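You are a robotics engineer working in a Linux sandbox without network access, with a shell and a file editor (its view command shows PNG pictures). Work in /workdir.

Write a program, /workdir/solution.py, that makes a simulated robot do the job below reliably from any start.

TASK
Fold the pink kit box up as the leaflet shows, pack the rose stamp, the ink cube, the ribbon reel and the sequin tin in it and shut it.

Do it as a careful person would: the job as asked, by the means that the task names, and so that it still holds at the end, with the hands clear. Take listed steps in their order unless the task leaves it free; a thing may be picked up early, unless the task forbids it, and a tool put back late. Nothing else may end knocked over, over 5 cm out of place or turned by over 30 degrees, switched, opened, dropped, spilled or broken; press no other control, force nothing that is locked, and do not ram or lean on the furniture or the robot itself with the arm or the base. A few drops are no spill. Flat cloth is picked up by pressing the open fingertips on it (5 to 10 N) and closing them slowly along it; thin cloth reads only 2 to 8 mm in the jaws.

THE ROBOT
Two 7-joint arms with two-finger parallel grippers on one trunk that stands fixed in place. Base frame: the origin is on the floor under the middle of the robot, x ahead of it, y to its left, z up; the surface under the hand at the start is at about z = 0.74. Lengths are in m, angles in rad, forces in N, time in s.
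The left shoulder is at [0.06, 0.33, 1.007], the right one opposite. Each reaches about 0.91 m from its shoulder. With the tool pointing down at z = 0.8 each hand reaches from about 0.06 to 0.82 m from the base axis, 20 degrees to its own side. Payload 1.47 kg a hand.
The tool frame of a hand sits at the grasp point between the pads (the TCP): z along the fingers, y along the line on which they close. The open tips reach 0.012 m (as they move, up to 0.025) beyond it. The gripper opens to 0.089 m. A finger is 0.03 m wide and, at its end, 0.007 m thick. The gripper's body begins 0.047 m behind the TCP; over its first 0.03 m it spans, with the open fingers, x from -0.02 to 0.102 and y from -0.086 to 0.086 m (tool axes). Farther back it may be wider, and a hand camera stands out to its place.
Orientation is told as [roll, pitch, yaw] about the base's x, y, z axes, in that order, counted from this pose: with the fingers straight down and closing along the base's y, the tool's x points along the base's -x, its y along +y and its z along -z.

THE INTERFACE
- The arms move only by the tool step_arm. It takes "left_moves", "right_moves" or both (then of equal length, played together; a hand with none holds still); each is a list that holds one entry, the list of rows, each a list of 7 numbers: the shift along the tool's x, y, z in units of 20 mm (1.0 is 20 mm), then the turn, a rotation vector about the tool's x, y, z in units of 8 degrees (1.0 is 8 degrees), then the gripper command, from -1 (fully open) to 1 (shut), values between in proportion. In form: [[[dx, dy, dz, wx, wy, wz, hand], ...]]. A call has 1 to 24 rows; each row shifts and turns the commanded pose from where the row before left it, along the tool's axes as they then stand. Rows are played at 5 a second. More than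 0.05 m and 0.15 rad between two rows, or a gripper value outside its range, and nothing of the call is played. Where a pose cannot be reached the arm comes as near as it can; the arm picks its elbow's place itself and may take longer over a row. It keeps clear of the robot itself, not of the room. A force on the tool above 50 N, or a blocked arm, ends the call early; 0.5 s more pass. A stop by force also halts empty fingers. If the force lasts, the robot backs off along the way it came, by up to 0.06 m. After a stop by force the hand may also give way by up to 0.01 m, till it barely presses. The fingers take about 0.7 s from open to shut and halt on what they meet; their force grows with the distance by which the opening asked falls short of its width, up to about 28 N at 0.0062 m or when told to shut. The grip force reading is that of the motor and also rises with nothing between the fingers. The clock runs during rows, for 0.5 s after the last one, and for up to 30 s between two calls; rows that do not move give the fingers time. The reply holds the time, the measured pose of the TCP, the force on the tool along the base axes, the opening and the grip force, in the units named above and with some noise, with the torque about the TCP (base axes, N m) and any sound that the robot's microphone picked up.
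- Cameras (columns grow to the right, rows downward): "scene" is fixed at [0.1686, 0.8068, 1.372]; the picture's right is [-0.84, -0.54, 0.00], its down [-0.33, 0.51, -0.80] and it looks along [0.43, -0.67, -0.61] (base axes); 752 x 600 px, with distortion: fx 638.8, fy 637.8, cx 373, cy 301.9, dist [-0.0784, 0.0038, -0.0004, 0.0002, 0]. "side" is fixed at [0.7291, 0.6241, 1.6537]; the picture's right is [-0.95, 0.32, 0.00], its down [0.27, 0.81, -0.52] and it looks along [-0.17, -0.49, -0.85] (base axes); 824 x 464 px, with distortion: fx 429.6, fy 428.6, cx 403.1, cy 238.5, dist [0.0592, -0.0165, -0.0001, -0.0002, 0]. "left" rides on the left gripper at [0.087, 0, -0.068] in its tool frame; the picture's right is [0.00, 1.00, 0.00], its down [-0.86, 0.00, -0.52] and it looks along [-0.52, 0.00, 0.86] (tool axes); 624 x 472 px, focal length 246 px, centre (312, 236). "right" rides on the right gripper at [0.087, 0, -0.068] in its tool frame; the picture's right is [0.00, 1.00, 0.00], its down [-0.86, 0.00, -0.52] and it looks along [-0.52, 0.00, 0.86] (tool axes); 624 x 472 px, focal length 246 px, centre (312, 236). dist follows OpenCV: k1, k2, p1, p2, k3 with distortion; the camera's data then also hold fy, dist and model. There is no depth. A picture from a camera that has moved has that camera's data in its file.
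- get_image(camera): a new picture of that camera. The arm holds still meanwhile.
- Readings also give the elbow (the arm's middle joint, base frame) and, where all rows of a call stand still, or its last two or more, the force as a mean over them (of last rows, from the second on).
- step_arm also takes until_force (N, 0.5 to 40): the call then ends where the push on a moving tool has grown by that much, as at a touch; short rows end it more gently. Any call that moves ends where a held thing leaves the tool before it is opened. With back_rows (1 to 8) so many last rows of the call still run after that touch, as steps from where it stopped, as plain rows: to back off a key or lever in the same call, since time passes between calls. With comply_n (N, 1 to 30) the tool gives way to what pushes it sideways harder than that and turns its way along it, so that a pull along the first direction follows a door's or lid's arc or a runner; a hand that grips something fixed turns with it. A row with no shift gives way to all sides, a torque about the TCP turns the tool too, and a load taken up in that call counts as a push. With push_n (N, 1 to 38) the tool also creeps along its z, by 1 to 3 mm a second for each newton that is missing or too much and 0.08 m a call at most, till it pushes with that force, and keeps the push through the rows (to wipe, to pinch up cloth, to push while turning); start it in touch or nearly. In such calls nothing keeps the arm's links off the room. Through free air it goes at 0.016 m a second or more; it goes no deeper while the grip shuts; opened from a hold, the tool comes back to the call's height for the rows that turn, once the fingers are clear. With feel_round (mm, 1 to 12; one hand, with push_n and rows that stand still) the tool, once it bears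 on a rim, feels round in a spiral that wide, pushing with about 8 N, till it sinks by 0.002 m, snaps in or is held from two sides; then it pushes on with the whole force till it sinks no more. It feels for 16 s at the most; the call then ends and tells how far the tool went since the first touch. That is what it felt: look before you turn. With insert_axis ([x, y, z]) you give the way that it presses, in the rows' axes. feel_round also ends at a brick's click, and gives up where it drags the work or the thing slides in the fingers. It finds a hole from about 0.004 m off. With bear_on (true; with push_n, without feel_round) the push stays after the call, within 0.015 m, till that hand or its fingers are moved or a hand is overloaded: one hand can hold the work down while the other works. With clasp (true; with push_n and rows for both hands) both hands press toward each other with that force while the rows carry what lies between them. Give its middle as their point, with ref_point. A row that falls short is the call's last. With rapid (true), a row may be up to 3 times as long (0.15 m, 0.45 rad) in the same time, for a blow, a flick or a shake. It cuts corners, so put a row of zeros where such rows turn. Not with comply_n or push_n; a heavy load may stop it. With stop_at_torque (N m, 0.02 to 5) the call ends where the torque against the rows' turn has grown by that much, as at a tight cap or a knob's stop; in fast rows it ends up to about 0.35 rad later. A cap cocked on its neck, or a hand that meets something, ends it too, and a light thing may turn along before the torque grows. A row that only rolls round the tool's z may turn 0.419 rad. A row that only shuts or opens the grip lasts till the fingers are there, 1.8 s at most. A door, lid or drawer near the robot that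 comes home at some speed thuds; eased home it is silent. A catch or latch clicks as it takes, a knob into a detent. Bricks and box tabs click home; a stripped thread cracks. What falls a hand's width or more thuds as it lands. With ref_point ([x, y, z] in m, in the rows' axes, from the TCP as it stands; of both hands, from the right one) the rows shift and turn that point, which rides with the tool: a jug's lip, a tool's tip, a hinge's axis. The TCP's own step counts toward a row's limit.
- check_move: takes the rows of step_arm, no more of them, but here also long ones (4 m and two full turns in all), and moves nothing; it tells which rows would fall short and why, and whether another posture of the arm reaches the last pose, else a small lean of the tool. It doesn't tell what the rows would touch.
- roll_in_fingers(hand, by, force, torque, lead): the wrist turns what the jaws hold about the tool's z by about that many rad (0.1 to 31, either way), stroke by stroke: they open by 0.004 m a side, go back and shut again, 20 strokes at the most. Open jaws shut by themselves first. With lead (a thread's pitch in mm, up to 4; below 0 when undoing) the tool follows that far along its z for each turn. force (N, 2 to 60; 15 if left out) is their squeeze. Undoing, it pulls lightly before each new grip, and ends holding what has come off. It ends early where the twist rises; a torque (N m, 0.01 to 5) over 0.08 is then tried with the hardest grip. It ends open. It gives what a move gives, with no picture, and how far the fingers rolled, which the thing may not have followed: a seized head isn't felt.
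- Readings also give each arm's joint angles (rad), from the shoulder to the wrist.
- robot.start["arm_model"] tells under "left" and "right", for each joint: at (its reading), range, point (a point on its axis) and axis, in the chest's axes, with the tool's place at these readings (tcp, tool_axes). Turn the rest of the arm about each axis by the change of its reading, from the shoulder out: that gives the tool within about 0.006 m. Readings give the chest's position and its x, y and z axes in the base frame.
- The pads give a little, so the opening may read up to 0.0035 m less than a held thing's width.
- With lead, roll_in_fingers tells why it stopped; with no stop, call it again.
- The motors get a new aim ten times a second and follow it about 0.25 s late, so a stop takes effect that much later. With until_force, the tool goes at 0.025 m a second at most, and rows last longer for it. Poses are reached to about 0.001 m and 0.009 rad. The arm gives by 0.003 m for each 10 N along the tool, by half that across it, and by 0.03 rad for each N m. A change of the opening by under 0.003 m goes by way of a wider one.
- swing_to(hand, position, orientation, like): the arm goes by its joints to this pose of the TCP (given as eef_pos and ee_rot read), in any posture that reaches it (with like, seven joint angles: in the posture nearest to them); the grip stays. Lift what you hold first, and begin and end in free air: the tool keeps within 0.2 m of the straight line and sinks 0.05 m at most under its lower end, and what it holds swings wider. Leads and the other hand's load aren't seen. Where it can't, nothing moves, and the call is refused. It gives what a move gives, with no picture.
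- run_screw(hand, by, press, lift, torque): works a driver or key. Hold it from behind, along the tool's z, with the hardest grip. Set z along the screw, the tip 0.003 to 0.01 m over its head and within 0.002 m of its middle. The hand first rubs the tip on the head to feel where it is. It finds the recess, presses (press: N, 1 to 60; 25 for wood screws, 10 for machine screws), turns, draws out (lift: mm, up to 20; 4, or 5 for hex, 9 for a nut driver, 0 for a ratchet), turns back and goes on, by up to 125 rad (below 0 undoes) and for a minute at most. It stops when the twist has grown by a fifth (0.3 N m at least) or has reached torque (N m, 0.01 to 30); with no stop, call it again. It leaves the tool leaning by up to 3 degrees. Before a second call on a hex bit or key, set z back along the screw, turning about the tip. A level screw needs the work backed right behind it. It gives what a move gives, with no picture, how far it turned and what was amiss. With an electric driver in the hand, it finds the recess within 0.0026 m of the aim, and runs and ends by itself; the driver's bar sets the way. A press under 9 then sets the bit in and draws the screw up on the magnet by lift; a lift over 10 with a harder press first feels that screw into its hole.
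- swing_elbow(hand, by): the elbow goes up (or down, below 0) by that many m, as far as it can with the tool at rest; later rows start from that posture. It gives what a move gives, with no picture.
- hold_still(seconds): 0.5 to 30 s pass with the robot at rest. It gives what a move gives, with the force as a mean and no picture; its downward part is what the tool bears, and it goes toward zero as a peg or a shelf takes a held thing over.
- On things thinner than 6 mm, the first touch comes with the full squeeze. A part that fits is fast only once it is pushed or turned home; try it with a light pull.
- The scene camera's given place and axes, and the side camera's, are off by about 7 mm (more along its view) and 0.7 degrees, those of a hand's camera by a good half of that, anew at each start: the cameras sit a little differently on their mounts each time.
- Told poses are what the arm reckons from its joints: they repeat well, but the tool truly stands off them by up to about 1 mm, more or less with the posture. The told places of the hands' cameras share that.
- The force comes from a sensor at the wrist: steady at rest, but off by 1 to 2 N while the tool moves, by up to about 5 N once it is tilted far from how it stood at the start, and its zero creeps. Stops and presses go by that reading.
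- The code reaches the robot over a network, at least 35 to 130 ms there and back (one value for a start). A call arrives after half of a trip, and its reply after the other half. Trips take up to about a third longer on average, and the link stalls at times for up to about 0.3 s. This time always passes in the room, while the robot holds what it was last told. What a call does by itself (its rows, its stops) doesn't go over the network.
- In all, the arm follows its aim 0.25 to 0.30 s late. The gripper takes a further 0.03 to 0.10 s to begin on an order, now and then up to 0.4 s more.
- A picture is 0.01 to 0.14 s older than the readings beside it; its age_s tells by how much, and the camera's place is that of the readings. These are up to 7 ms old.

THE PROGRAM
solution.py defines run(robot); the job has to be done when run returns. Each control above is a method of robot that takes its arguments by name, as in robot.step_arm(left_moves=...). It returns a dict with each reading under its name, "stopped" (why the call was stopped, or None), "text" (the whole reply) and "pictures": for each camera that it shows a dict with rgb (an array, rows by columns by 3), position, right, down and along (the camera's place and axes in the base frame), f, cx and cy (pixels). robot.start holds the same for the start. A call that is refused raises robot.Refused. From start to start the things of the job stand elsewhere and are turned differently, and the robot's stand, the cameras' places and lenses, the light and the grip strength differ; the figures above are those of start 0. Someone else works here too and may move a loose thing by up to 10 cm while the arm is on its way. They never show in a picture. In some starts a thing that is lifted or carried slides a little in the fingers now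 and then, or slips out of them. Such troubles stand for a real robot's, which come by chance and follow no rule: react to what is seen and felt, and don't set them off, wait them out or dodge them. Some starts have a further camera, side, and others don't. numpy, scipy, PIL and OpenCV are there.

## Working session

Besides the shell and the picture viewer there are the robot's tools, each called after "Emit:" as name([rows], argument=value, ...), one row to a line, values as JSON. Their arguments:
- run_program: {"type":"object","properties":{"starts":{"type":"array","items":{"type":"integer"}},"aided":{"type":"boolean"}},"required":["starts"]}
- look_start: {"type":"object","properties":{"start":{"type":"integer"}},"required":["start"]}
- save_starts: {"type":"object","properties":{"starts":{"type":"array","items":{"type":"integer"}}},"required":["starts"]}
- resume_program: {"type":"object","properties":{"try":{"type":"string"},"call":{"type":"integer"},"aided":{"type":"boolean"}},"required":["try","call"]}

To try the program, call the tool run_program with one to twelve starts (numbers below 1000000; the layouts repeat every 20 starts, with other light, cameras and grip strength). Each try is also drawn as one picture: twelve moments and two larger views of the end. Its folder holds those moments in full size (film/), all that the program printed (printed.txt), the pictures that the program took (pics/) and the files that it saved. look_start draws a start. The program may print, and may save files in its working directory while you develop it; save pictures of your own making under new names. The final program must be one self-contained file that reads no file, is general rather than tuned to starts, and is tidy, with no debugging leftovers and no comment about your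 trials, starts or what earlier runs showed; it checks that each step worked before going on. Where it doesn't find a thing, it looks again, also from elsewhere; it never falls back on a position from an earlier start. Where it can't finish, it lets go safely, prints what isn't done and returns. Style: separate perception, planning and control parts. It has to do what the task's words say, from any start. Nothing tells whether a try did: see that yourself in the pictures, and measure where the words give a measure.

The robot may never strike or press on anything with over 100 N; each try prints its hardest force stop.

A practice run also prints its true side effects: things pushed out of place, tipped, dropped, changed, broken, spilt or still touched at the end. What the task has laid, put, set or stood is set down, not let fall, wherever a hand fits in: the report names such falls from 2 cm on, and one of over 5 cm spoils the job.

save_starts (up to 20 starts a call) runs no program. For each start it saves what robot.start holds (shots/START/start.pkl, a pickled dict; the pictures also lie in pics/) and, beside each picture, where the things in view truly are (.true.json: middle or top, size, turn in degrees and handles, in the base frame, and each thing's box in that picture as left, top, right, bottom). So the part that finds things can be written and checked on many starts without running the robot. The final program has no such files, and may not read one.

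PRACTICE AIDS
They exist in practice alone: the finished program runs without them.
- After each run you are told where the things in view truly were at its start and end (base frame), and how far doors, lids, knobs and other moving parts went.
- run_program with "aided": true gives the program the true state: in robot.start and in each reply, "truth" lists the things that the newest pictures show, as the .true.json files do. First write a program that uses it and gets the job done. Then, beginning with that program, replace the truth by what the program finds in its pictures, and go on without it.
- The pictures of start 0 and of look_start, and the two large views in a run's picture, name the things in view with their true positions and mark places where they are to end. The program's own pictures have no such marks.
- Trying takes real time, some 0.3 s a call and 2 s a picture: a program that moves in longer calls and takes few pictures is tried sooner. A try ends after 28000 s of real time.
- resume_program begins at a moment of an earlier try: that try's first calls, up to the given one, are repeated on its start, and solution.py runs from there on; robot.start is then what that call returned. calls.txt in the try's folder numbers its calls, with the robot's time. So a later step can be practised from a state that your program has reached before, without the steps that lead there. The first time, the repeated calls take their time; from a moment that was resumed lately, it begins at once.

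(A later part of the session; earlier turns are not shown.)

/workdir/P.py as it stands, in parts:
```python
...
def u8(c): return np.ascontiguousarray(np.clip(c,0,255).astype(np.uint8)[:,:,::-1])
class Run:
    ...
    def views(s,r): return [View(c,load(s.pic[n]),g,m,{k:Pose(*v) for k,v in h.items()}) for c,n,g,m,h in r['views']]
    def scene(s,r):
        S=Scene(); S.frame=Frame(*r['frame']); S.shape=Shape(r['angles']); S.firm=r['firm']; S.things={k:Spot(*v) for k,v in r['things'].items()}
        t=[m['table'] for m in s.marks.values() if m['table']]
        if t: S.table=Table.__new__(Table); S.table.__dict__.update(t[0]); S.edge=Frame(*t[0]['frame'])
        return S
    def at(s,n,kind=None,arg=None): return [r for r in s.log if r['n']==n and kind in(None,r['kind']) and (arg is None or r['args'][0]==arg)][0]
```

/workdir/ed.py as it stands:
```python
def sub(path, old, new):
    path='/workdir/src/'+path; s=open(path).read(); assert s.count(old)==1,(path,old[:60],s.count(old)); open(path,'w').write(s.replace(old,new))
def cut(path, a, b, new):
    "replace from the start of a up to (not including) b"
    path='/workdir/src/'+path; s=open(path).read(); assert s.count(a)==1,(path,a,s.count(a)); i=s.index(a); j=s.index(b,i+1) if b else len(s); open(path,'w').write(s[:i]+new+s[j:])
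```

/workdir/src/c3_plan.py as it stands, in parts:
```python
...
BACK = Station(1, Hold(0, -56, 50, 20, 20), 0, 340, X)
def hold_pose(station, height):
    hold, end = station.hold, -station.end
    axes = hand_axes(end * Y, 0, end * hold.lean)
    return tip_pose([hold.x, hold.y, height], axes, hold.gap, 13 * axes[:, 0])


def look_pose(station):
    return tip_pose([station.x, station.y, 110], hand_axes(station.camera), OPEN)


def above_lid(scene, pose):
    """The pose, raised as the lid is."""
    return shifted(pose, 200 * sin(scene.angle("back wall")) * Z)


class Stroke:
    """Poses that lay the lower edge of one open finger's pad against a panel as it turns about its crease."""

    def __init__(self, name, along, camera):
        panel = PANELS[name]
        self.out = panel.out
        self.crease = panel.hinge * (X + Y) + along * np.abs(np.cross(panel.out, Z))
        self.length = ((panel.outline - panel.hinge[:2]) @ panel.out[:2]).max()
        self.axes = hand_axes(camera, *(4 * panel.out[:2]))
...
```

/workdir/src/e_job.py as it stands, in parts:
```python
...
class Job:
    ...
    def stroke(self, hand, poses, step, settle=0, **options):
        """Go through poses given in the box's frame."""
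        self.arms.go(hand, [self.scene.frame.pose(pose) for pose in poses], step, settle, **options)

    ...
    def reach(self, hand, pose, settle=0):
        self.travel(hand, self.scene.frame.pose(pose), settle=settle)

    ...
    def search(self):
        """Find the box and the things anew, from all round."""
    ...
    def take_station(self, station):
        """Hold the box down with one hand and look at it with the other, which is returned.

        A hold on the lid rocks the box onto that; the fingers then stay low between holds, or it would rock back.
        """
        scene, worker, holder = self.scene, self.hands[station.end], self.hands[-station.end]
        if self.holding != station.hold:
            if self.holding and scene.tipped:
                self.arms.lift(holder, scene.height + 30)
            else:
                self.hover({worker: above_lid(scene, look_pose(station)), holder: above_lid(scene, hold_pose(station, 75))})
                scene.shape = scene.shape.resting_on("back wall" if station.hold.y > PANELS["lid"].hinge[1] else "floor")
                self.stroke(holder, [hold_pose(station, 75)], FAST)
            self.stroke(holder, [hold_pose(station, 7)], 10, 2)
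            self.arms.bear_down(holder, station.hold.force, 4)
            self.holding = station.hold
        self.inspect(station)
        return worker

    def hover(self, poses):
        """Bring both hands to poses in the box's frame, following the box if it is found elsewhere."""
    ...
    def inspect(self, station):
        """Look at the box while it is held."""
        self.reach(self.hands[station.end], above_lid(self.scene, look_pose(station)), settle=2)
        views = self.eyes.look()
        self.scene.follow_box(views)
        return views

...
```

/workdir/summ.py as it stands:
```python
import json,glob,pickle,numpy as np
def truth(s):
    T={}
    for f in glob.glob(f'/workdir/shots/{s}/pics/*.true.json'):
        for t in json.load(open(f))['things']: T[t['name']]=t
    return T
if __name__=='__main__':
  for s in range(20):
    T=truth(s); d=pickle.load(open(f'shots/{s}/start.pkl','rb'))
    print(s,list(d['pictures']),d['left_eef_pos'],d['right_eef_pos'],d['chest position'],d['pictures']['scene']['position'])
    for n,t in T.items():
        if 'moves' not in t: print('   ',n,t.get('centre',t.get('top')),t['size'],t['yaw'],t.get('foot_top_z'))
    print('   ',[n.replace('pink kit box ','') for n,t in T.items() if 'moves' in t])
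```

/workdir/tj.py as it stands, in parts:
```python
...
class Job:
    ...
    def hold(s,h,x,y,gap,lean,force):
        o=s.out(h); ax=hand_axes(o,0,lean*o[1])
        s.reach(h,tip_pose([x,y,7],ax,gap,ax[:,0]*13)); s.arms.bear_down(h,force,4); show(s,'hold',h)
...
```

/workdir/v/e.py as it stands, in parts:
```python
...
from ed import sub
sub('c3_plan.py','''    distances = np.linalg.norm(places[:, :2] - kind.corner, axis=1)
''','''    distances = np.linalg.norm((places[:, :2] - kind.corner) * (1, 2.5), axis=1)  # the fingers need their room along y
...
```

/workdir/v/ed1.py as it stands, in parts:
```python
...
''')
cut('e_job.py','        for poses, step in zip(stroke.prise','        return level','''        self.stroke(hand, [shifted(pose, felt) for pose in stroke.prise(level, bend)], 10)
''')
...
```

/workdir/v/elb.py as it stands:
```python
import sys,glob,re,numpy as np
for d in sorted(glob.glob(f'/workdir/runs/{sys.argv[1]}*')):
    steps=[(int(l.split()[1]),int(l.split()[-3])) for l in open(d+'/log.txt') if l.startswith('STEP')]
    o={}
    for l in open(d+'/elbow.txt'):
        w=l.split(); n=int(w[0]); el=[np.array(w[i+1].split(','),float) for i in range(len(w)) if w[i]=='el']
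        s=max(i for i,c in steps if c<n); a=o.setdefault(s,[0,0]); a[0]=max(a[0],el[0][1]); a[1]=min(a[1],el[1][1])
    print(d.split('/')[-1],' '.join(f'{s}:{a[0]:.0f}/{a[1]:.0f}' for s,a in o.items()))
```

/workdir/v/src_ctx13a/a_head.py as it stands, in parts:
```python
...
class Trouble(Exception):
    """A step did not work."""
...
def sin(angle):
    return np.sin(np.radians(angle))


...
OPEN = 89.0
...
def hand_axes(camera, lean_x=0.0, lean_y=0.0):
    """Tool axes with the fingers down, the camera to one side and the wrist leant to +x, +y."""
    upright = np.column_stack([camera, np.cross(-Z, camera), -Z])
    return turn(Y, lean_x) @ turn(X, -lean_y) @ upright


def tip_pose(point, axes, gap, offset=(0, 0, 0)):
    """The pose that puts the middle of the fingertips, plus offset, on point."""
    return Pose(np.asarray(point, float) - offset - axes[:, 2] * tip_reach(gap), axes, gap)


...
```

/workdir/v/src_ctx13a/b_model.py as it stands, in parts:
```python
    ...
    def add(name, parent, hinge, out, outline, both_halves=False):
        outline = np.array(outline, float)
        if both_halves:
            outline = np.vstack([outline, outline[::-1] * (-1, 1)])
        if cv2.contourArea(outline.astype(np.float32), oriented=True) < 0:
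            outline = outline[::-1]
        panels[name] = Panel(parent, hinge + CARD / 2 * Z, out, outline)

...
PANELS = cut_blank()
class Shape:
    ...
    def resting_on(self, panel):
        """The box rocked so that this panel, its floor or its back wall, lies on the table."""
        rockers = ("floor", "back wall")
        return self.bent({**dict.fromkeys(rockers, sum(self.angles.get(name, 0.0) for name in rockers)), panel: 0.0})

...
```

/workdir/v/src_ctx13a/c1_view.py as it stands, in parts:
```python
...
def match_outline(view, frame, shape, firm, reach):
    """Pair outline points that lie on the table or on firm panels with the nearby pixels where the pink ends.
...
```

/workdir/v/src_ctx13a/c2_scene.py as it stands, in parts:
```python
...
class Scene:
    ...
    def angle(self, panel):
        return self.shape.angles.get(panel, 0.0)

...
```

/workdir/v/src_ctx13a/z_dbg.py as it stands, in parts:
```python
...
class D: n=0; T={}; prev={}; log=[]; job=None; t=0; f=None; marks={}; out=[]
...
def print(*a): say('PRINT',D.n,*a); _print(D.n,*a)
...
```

```bash
cd /workdir; for d in runs/080*; do echo "== $d"; sed -n '/^STEP 10/,/^STEP 15/p' $d/log.txt | python3 -c "
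import sys,re
t=sys.stdin.read()
print('LID',max(map(int,re.findall(r'LID=(-?\d+)',t))),'|',' '.join(re.findall(r' q(\S+)',t)),'|','; '.join(re.findall(r'MEASURE \d+ (.*)',t)))
print('  x0',re.findall(r'travel \w (-1[12]\d\.\d),29\d\.\d,1\d\.\d \S+ (\S+)',t),' tilts',' '.join(re.findall(r'tilt(\d+)',t)), [l[:90] for l in re.findall(r'\[\d+\] (.*)',t) if 'left the tool' not in l])
"; grep lidgap $d/log.txt; done; ./py v/elb.py 080 | sed -E 's/ [0-9]:[^ ]+//g'; sed -n '/^STEP 10/,/^STEP 11/p' runs/080_start217/log.txt | grep -E "raise_back |SWING" | cut -c1-110
```

```text
== runs/080_start111
LID 13 | 0.99 0.99 1.00 0.16* 0.41 1.00 1.00 1.00 1.00 1.00 0.98 0.40* 0.40* 1.00 | back wall 36.0 true 37.4; far wing 92.0 true 92.9; near wing 90.0 true 94.1; flap 58.0 true 54.2
  x0 [('-120.7', 'F-0.9,0.5,1.3')]  tilts 30 31 31 30 31 31 31 30 31 31 31 31 []
MEASURE 539 lidgap 3 true 91.0 88.8
== runs/080_start129
LID 13 | 0.98 0.97 1.00 1.00* 0.98 0.96 0.99 1.00 0.98 0.36* 0.36* 1.00 | back wall 41.0 true 37.5; far wing 92.0 true 93.5; near wing 92.0 true 94.4; flap 56.0 true 56.3
  x0 [('-123.4', 'F0.2,-1.5,2.1')]  tilts 30 31 31 27 13 28 30 30 30 24 13 28 30 30 29 []
MEASURE 618 lidgap 3 true 91.1 88.7
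== runs/080_start200
LID 13 | 0.98 0.99 1.00 1.00 0.98 0.99 1.00 1.00 0.98 0.28* 0.28* 1.00 | back wall 40.0 true 36.6; far wing 92.0 true 93.7; near wing 92.0 true 93.7; flap 56.0 true 55.3
  x0 [('-126.2', 'F0.1,-0.1,0.6')]  tilts 30 30 31 31 31 27 30 30 30 30 26 13 26 29 30 29 []
MEASURE 614 lidgap 1 true 91.4 88.3
== runs/080_start204
LID 13 | 0.98 0.99 1.00 1.00 0.98 0.99 1.00 1.00 0.98 0.28* 0.28* 1.00 | back wall 40.0 true 34.9; far wing 92.0 true 93.8; near wing 92.0 true 92.6; flap 58.0 true 54.8
  x0 [('-123.0', 'F-0.1,0.0,-0.1')]  tilts 27 30 30 29 30 30 30 30 29 30 30 30 30 []
MEASURE 735 lidgap 2 true 90.8 89.0
== runs/080_start214
LID 13 | 0.99 0.98 0.99 1.00 0.97 0.95 1.00 1.00 0.98 0.28* 0.28* 0.99 | back wall 41.0 true 37.1; far wing 94.0 true 95.1; near wing 94.0 true 95.5; flap 56.0 true 55.6
  x0 [('-127.7', 'F0.5,-0.6,-0.6')]  tilts 30 31 31 26 14 29 30 25 13 29 30 30 30 30 []
MEASURE 771 lidgap 2 true 91.1 89.0
== runs/080_start215
LID 13 | 0.99 0.97 1.00 1.00* 0.99 0.99 1.00 1.00 0.99 0.40* 0.40* 0.99 | back wall 40.0 true 37.1; far wing 92.0 true 93.9; near wing 92.0 true 91.8; flap 56.0 true 54.3
  x0 [('-122.4', 'F0.8,-0.4,-0.1')]  tilts 30 31 31 30 31 31 30 31 31 30 30 []
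MEASURE 650 lidgap 5 true 90.9 88.9
== runs/080_start217
LID 13 | 0.99 0.99 1.00 1.00* 1.00 1.00 1.00 1.00 0.83 0.24* 0.28* 1.00 | back wall 40.0 true 37.5; far wing 94.0 true 93.9; near wing 92.0 true 91.1; flap 56.0 true 55.5
  x0 [('-121.6', 'F-0.4,-0.4,-0.5')]  tilts 30 31 31 28 14 30 30 31 26 13 29 30 30 30 29 30 []
MEASURE 535 lidgap 1 true 90.8 89.0
== runs/080_start218
LID 12 | 0.99 0.99 1.00 1.00 0.99 0.99 1.00 1.00 1.00 0.28* 0.32* 1.00 | back wall 40.0 true 37.4; far wing 92.0 true 92.8; near wing 92.0 true 93.8; flap 56.0 true 56.0
  x0 [('-120.4', 'F-0.2,-0.2,0.5')]  tilts 30 31 31 31 29 30 31 31 31 29 30 31 30 []
MEASURE 598 lidgap 3 true 91.9 87.9
080_start111 10:383/-361 11:328/-394 12:331/-210 13:343/-214 14:345/-409 15:332/-375 16:353/-409 17:412/-409 18:338/-409 19:398/-420 20:486/-349
080_start129 10:347/-356 11:355/-331 12:346/-198 13:352/-200 14:386/-337 15:321/-337 16:377/-332 17:333/-341 18:348/-337 19:345/-337 20:347/-339
080_start200 10:354/-353 11:328/-331 12:330/-196 13:330/-197 14:359/-338 15:329/-338 16:378/-341 17:334/-340 18:361/-345 19:331/-345 20:340/-344
080_start204 10:432/-356 11:345/-319 12:317/-192 13:328/-197 14:346/-368 15:294/-330 16:360/-345 17:336/-347 18:500/-361 19:309/-347 20:355/-331
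080_start214 10:345/-348 11:346/-340 12:345/-188 13:350/-188 14:386/-340 15:321/-343 16:390/-344 17:327/-332 18:363/-337 19:342/-337 20:344/-339
080_start215 10:369/-347 11:355/-354 12:330/-188 13:338/-189 14:362/-364 15:301/-361 16:384/-358 17:321/-358 18:372/-361 19:351/-333 20:376/-334
080_start217 10:358/-365 11:369/-357 12:178/-328 13:181/-336 14:380/-356 15:331/-375 16:331/-349 17:353/-352 18:353/-406 19:268/-329 20:372/-367
080_start218 10:362/-324 11:364/-326 12:364/-177 13:379/-177 14:434/-323 15:336/-322 16:407/-325 17:329/-325 18:386/-323 19:327/-323 20:339/-323
 294 raise_back r -112.8,253.4,50.5 g44.7/0 F-0.9,0.1,-1.2 b445,10,179 LID=8
 295 raise_back r -112.1,241.7,85.3 g45.3/1 F-0.5,0.8,-1.0  LID=13
 296 raise_back r -112.6,48.4,197.2 g44.7/0 F0.1,0.3,-0.2  LID=10
 298 raise_back r -111.5,59.4,197.7 g44.7/1 F0.3,-0.3,-0.5  LID=7
 299 raise_back r -112.1,285.5,120.8 g44.7/0 F-0.3,-0.3,-0.4  
```

```bash
cd /workdir && for s in 217 218 111; do ls runs/080_start$s/film | tr '\n' ' '; grep -E "^STEP 1[0-5]" runs/080_start$s/log.txt | awk '{printf "%s@%s ",$2,$NF}'; echo; done
```

```text
00_0s.png 01_28s.png 02_61s.png 03_86s.png 04_153s.png 05_223s.png 06_331s.png 07_461s.png 08_650s.png 09_764s.png 10_895s.png 11_999s.png 10@468 11@544 12@608 13@654 14@694 15@733 
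00_0s.png 01_27s.png 02_58s.png 03_114s.png 04_162s.png 05_228s.png 06_349s.png 07_482s.png 08_680s.png 09_796s.png 10_933s.png 11_1049s.png 10@498 11@570 12@636 13@684 14@722 15@760 
00_0s.png 01_28s.png 02_61s.png 03_84s.png 04_145s.png 05_204s.png 06_321s.png 07_446s.png 08_620s.png 09_725s.png 10_850s.png 11_990s.png 10@458 11@529 12@613 13@655 14@690 15@725 
```

```bash
cd /workdir && grep -h -E "FIT.* q0.16" runs/080_start111/log.txt; sed -n '/^STEP 11/,/^STEP 12/p' runs/080_start129/log.txt | grep FIT | head -1; cat > v/a.py <<'E'
from P import *
import re
T=[]
for s in (111,129):
    R=Run(f'080_start{s}'); t=open(R.dir+'/log.txt').read(); n=int(re.search(r'FIT (\d+)',t[t.index('STEP 11'):])[1])
    r=R.at(n,'track'); V=R.views(r); S=R.scene(r); row=[]
    for v in V:
        im=u8(v.rgb); p,f,nn,c=match_outline(v,S.frame,S.shape,S.firm,5); print(s,len(p),c)
        for q in f: cv2.circle(im,tuple(int(x) for x in q),2,(0,255,0),-1)
        row.append(im)
    T.append(np.hstack(row))
cv2.imwrite('v/a.png',np.vstack(T))
E
./py v/a.py
```

```text
FIT 316 395.8,-78.6,1.2 q0.16* err 0.8,-0.6,0.2 
FIT 366 494.5,-7.1,0.3 q1.00* err -0.5,4.9,0.3 
111 4 4
111 0 0
129 28 28
129 0 0
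```

View /workdir/v/a.png

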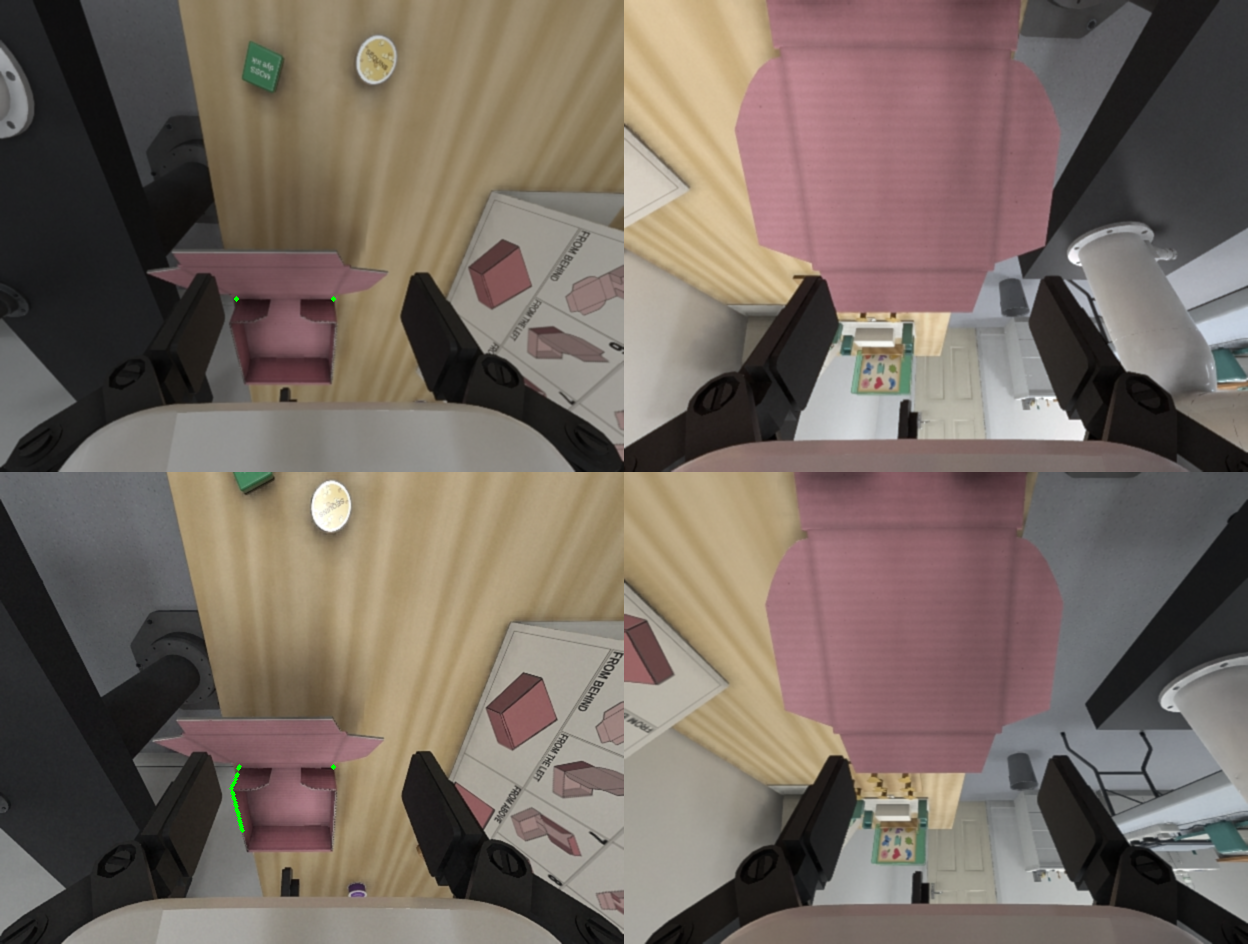

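```bash
cd /workdir && cat > v/e13.py <<'E'
from ed import *
cut('c3_plan.py','def look_pose(','class Stroke','''def look_pose(station, wall):
    """Where the working hand looks from, above the lid at this angle of the back wall."""
    return tip_pose([station.x, station.y, 110 + 200 * sin(wall)], hand_axes(station.camera), OPEN)


''')
sub('e_job.py','above_lid(self.scene, look_pose(station)), settle=2)','look_pose(station, self.scene.angle("back wall")), settle=2)')
cut('e_job.py','                self.hover({worker: above_lid','            self.stroke(holder, [hold_pose(station, 7)]','''                wall = scene.angle("back wall")
                self.hover({worker: look_pose(station, wall), holder: hold_pose(BACK if wall else station, 75)})
                self.reach(holder, hold_pose(station, 75))
                scene.shape = scene.shape.resting_on("back wall" if station.hold.y > PANELS["lid"].hinge[1] else "floor")
''')
E
./py v/e13.py; cat > v/add_retry.py <<'E'

# dev: fail each new step once at its worst moment, to try the retries
def once(cls,name,when):
    f=getattr(cls,name); seen=set()
    def w(s,*a,**k):
        r=f(s,*a,**k); key=when(s,*a)
        if key and key not in seen: seen.add(key); raise Trouble('TEST '+str(key))
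        return r
    setattr(cls,name,w)
once(Arms,'wait',lambda s,sec: D.job.bending in('back wall','near wing') and D.job.bending)
once(Job,'get_under',lambda s,*a: s.bending=='flap' and 'flap')
once(Arms,'grip',lambda s,h,g: g==0 and D.job.scene.tipped and 'rock')
E
./py mk.py from=071_start102:10 tries=3 last=15 add=v/add_retry.py
```

```text
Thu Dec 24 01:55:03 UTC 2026
071_start102 resume at call 265
1887 lines
```

Emit:
resume_program(try="071_start102", call=265, aided=true)

```text
start 102: the program ran to its end; ended at 1114 s after 332 calls; force stops 0; side effects: none; picture: runs/081_start102/film.png
truly, at the start (base frame, m): pink kit box middle [0.489, -0.114, 0.741], turned -11.0 degrees; rose stamp middle [0.367, -0.418, 0.751], turned -129.0 degrees; pink kit box inside top [0.489, -0.113, 0.743], turned -11.0 degrees; ink cube middle [0.622, 0.267, 0.75], turned -94.0 degrees; ribbon reel middle [0.7, -0.311, 0.75], turned 133.0 degrees; sequin tin middle [0.45, 0.303, 0.751], turned 160.0 degrees; pink kit box left lid wing middle [0.433, 0.128, 0.741], turned to 0.0 degrees (shut 90.0, open 0.0); pink kit box left back ear middle [0.402, 0.018, 0.741], turned to 0.0 degrees (shut 90.0, open 0.0); pink kit box left front ear middle [0.36, -0.207, 0.741], turned to -0.0 degrees (shut 90.0, open 0.0); pink kit box front wall middle [0.468, -0.227, 0.741], turned to -0.0 degrees (shut 90.0, open 0.0); pink kit box wall top middle [0.462, -0.256, 0.741], turned to -0.0 degrees (shut 90.0, open 0.0); pink kit box inner wall middle [0.457, -0.284, 0.741], turned to -0.0 degrees (shut 90.0, open 0.0); pink kit box lid middle [0.53, 0.106, 0.741], turned to 0.0 degrees (shut 90.0, open 0.0); pink kit box left side middle [0.381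, -0.094, 0.741], turned to 0.0 degrees (shut 90.0, open 0.0); pink kit box back wall middle [0.51, -0.002, 0.741], turned to -0.0 degrees (shut 90.0, open 0.0); pink kit box lid flap middle [0.55, 0.209, 0.741], turned to 0.0 degrees (shut 90.0, open 0.0)
truly, at the end (base frame, m): pink kit box middle [0.454, -0.17, 0.741], turned 22.0 degrees; rose stamp middle [0.367, -0.418, 0.751], turned -129.0 degrees; pink kit box inside top [0.453, -0.168, 0.743], turned 22.0 degrees; ink cube middle [0.622, 0.267, 0.75], turned -94.0 degrees; ribbon reel middle [0.7, -0.311, 0.75], turned 133.0 degrees; sequin tin middle [0.45, 0.345, 0.751], turned 160.0 degrees; pink kit box wall top middle [0.486, -0.25, 0.793], turned to 87.7 degrees (shut 90.0, open 0.0); pink kit box front wall middle [0.487, -0.253, 0.767], turned to 89.4 degrees (shut 90.0, open 0.0); pink kit box inner wall middle [0.485, -0.246, 0.768], turned to 91.5 degrees (shut 90.0, open 0.0); pink kit box left side middle [0.375, -0.202, 0.767], turned to 89.1 degrees (shut 90.0, open 0.0); pink kit box lid flap middle [0.355, 0.069, 0.901], turned to 51.9 degrees (shut 90.0, open 0.0); wild rose die middle [0.454, 0.493, 0.776], turned -65.0 degrees; heart die middle [0.529, 0.495, 0.776], turned -117.0 degrees; pink kit box left back ear middle [0.368, -0.11, 0.767], turned to 85.2 degrees (shut 90.0, open 0.0); pink kit box right side middle [0.532, -0.138, 0.767], turned to 89.1 degrees (shut 90.0, open 0.0); pink kit box right lid wing middle [0.456, 0.03, 0.845], turned to 93.3 degrees (shut 90.0, open 0.0)
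truly, parts that move: pink kit box left lid wing turns from 90 (shut) to 0 (open) degrees: 0 at the start, -0.3 to 160.3 on the way, 96.2 at the end; pink kit box left back ear turns from 90 (shut) to 0 (open) degrees: 0 at the start, 0 to 90 on the way, 85.2 at the end; pink kit box left front ear turns from 90 (shut) to 0 (open) degrees: -0 at the start, -0 to -0 on the way, -0 at the end; pink kit box front wall turns from 90 (shut) to 0 (open) degrees: -0 at the start, -0 to 89.4 on the way, 89.4 at the end; pink kit box wall top turns from 90 (shut) to 0 (open) degrees: -0 at the start, -0 to 87.9 on the way, 87.7 at the end; pink kit box inner wall turns from 90 (shut) to 0 (open) degrees: -0 at the start, -0 to 91.5 on the way, 91.5 at the end; pink kit box lid turns from 90 (shut) to 0 (open) degrees: 0 at the start, -1.7 to 12.2 on the way, -1 at the end; pink kit box left side turns from 90 (shut) to 0 (open) degrees: 0 at the start, 0 to 89.3 on the way, 89.1 at the end
289 Could not raise the back wall: TEST back wall
398 Could not fold the lid's near wing in: TEST near wing
465 Could not fold the lid's flap in: TEST flap
531 Could not rock the box back onto its floor: TEST rock
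597 DONE t 1114
```

```bash
cd /workdir && grep -E "STEP|FIT|MEAS|PRINT|tilt|=|\[" runs/081_start102/log.txt | grep -v "left the tool" | sed -E 's/ g[0-9.]+\/[0-9]+//; s/^FIT ([0-9]+) [^ ]+ /F\1 /' | cut -c1-120
```

```text
STEP 10 raise the back wall call 265 t 0
 266 release/lift l 1.8,40.8,29.9 F2.0,0.0,2.7 b394,-80,1 IW=91 WT=88 FW=89 LS=89 RS=89 RFE=90 LBE=85 RBE=84
F274 q0.99 err -1.0,0.5,0.3 
F283 q0.99 err -2.0,0.2,0.0 
 286 raise_back l -114.0,253.6,52.3 F-1.5,0.0,-1.2 b394,-81,1 LID=8
 287 raise_back l -114.1,242.3,86.9 F-0.3,0.6,-1.3  LID=12
 288 raise_back l -113.5,48.5,198.2 F-0.2,0.1,-0.7  BW=89 LID=10 LBE=90
PRINT 289 Could not raise the back wall: TEST back wall
 290 let_go/lift r 4.0,-42.4,32.6 F1.3,0.3,3.1 b450,-166,22 BW=49 LID=0 LBE=86 RBE=86
 291 let_go/lift r -1.5,-44.9,105.7 F-0.3,0.1,-0.4  BW=35 RBE=85
F320 q0.06* err -41.0,77.2,-23.1 
F320 q0.96 err -0.9,0.3,-0.0 
MEASURE 320 back wall 36.0 true 35.0
F327 q0.99 err -0.5,-0.5,-0.1 
 330 take_station/bear_down r -0.8,-43.1,7.5 F0.4,1.2,15.9  LBE=85
F335 q1.00 err -0.4,0.3,-0.1 
 340 raise_back l -112.2,50.9,198.1 F-0.7,0.4,-1.0  BW=90 LID=9 LBE=90
 342 raise_back l -113.3,61.0,199.2 F-0.9,0.0,-0.3  BW=89 LID=7
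 343 raise_back l -112.6,286.7,122.6 F-0.7,-0.3,-0.4  BW=38 LBE=85
 345 release/lift r -2.2,-43.1,97.2 F0.1,0.1,-0.5  LID=-1
F355 q0.93 err -1.3,0.5,0.0 
MEASURE 355 back wall 34.0 true 37.8
STEP 11 fold the lid's far wing in call 355 t 647
F361 q0.98 err -0.8,-0.7,0.1 
 364 fold/take_station r -24.9,174.0,11.8 F-0.1,0.1,0.0 b445,-154,22 tilt31 BW=32
 365 take_station/bear_down r -26.0,174.3,7.7 F0.9,5.9,26.2 b445,-153,22 tilt32 
F371 q1.00 err 3.7,-12.8,0.0 
 375 fold/get_under l 66.5,232.8,29.9 F10.6,2.2,2.8 b445,-152,23 tilt32 RW=40
 376 fold/get_under l 85.4,276.5,3.5 F-0.4,-0.3,0.2  RW=16
 377 fold/get_under l 67.0,276.3,19.0 F5.0,0.1,-1.7  RW=39
 378 fold l 27.3,275.2,16.2 F0.5,1.0,4.4  RW=155
 380 fold l 46.2,275.6,54.7 F-0.6,-0.1,-0.1  RW=94
F383 q1.00 err 4.8,-12.7,-0.4 
MEASURE 383 far wing 92.0 true 93.5
STEP 12 fold the lid's near wing in call 383 t 711
 384 take_station/lift r -25.0,172.9,26.6 F0.2,0.2,-0.4 b445,-153,23 tilt31 
 386 take_station/bear_down r 3.7,173.8,7.6 F-1.3,2.9,21.9 b445,-152,23 tilt32 
F392 q1.00 err 4.1,-13.2,-0.4 
 396 fold l -68.6,277.8,15.3 F-9.0,0.4,-1.4 b445,-153,22 tilt32 LW=27
 397 fold l -26.3,275.8,14.4 F-1.0,0.2,4.6  LW=157
PRINT 398 Could not fold the lid's near wing in: TEST near wing
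 399 let_go/lift l -26.2,276.6,108.8 F-0.0,-0.3,0.0  LW=94
 400 let_go/lift r 10.1,173.9,38.4 F1.4,-1.2,2.9 b445,-153,22 tilt31 
F426 q0.45 err 2.8,24.8,10.3 
F426 q0.78 err 2.0,-12.9,-0.3 
MEASURE 426 near wing 94.0 true 94.4
F434 q0.08* err 2.6,-13.1,-0.4 
F434 q1.00 err 4.0,-12.3,-0.3 
 437 take_station/bear_down r 3.3,175.4,7.9 F0.3,3.0,17.8 b445,-153,22 tilt32 
F442 q1.00 err 3.7,-12.4,-0.3 
 444 fold l -27.0,276.7,14.2 F-1.1,-0.2,3.5  LW=160
 446 fold l -46.0,276.9,54.1 F-0.4,-0.6,-0.1  LW=96
F449 q1.00 err 4.2,-12.3,-0.2 
MEASURE 449 near wing 96.0 true 96.2
STEP 13 fold the lid's flap in call 449 t 858
 450 take_station/lift r 4.1,176.2,20.6 F0.1,0.2,0.3 b445,-153,22 tilt31 
 453 take_station/bear_down r -1.1,186.6,8.6 F1.0,3.8,20.4 b445,-153,22 tilt32 
F459 q0.98 err 2.9,-12.3,-0.4 
 463 fold/get_under l -0.5,295.6,27.1 F0.0,17.4,9.1 b446,-153,22 tilt32 FL=36
 464 fold/get_under l 0.2,313.7,3.6 F-0.3,-0.3,-0.4  FL=13
 465 fold/get_under l -0.1,296.9,18.5 F0.5,7.0,1.0  FL=35
PRINT 465 Could not fold the lid's flap in: TEST flap
 466 let_go/lift l -0.2,293.3,109.6 F-0.4,-0.4,-0.2  FL=16
 467 let_go/lift r 3.0,185.5,36.0 F1.3,-0.2,2.3 b447,-154,22 tilt31 
F497 q0.46 err 2.9,25.1,11.1 
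F497 q0.97 err 4.9,-15.1,0.5 
MEASURE 497 flap 8.0 true 15.8
F505 q0.00* err 4.9,-15.1,0.5 
F505 q0.93* err 2.1,-10.6,0.0 
 508 take_station/bear_down r 0.2,187.3,8.4 F2.7,4.9,18.3 b446,-153,22 tilt32 
F514 q0.60* err 4.4,-10.3,0.4 
 518 fold/get_under l -0.2,290.1,27.9 F-1.0,4.0,0.8 b447,-153,22 tilt32 FL=57
 519 fold/get_under l 0.3,313.5,4.1 F-0.4,-0.3,0.2  FL=26
 520 fold/get_under l -0.0,293.3,19.4 F-0.7,2.1,-1.0  FL=51
 521 fold l 0.2,272.9,32.5 F-0.6,3.0,-0.1  FL=118
 522 fold l 0.1,298.4,48.9 F-0.7,-0.1,0.1  FL=59
F525 q0.32* err 5.0,-11.4,0.8 
MEASURE 525 flap 54.0 true 59.1
STEP 14 rock the box back onto its floor call 525 t 991
F528 q0.28* err 5.1,-11.3,0.8 
 531 rock_back/grip l 0.1,321.7,16.1 F-0.1,2.9,-0.5  FL=54
PRINT 531 Could not rock the box back onto its floor: TEST rock
 533 let_go/lift l 0.5,320.4,109.8 F-1.0,-0.1,-0.4  FL=58
 534 let_go/lift r 4.0,187.4,37.4 F0.8,0.1,3.7 b447,-154,22 tilt31 
F563 q0.35 err 16.4,6.0,11.7 
F563 q0.94 err 7.6,-20.4,0.8 
F571 q0.00* err 7.6,-20.4,0.8 
F571 q0.80* err 3.2,-10.8,0.4 
 574 take_station/bear_down r -0.9,186.6,8.4 F0.1,4.5,22.5 b447,-153,22 tilt32 
F579 q0.32* err 4.6,-11.3,0.7 
 582 rock_back/grip l -1.3,324.7,13.3 F0.2,6.7,-0.2 b448,-153,23 tilt32 FL=55
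 583 release/lift r 3.8,188.3,35.7 F1.0,0.3,1.1 b450,-162,22 tilt29 FL=53
 584 release/lift r -3.1,186.2,96.0 F0.0,0.1,-0.2 b450,-161,22 tilt30 
 588 rock_back l -0.5,263.2,153.7 F-0.7,-0.0,0.1 b454,-170,22 BW=40
F597 q0.94 err -1.4,1.1,0.3 
PRINT 597 DONE t 1114
```

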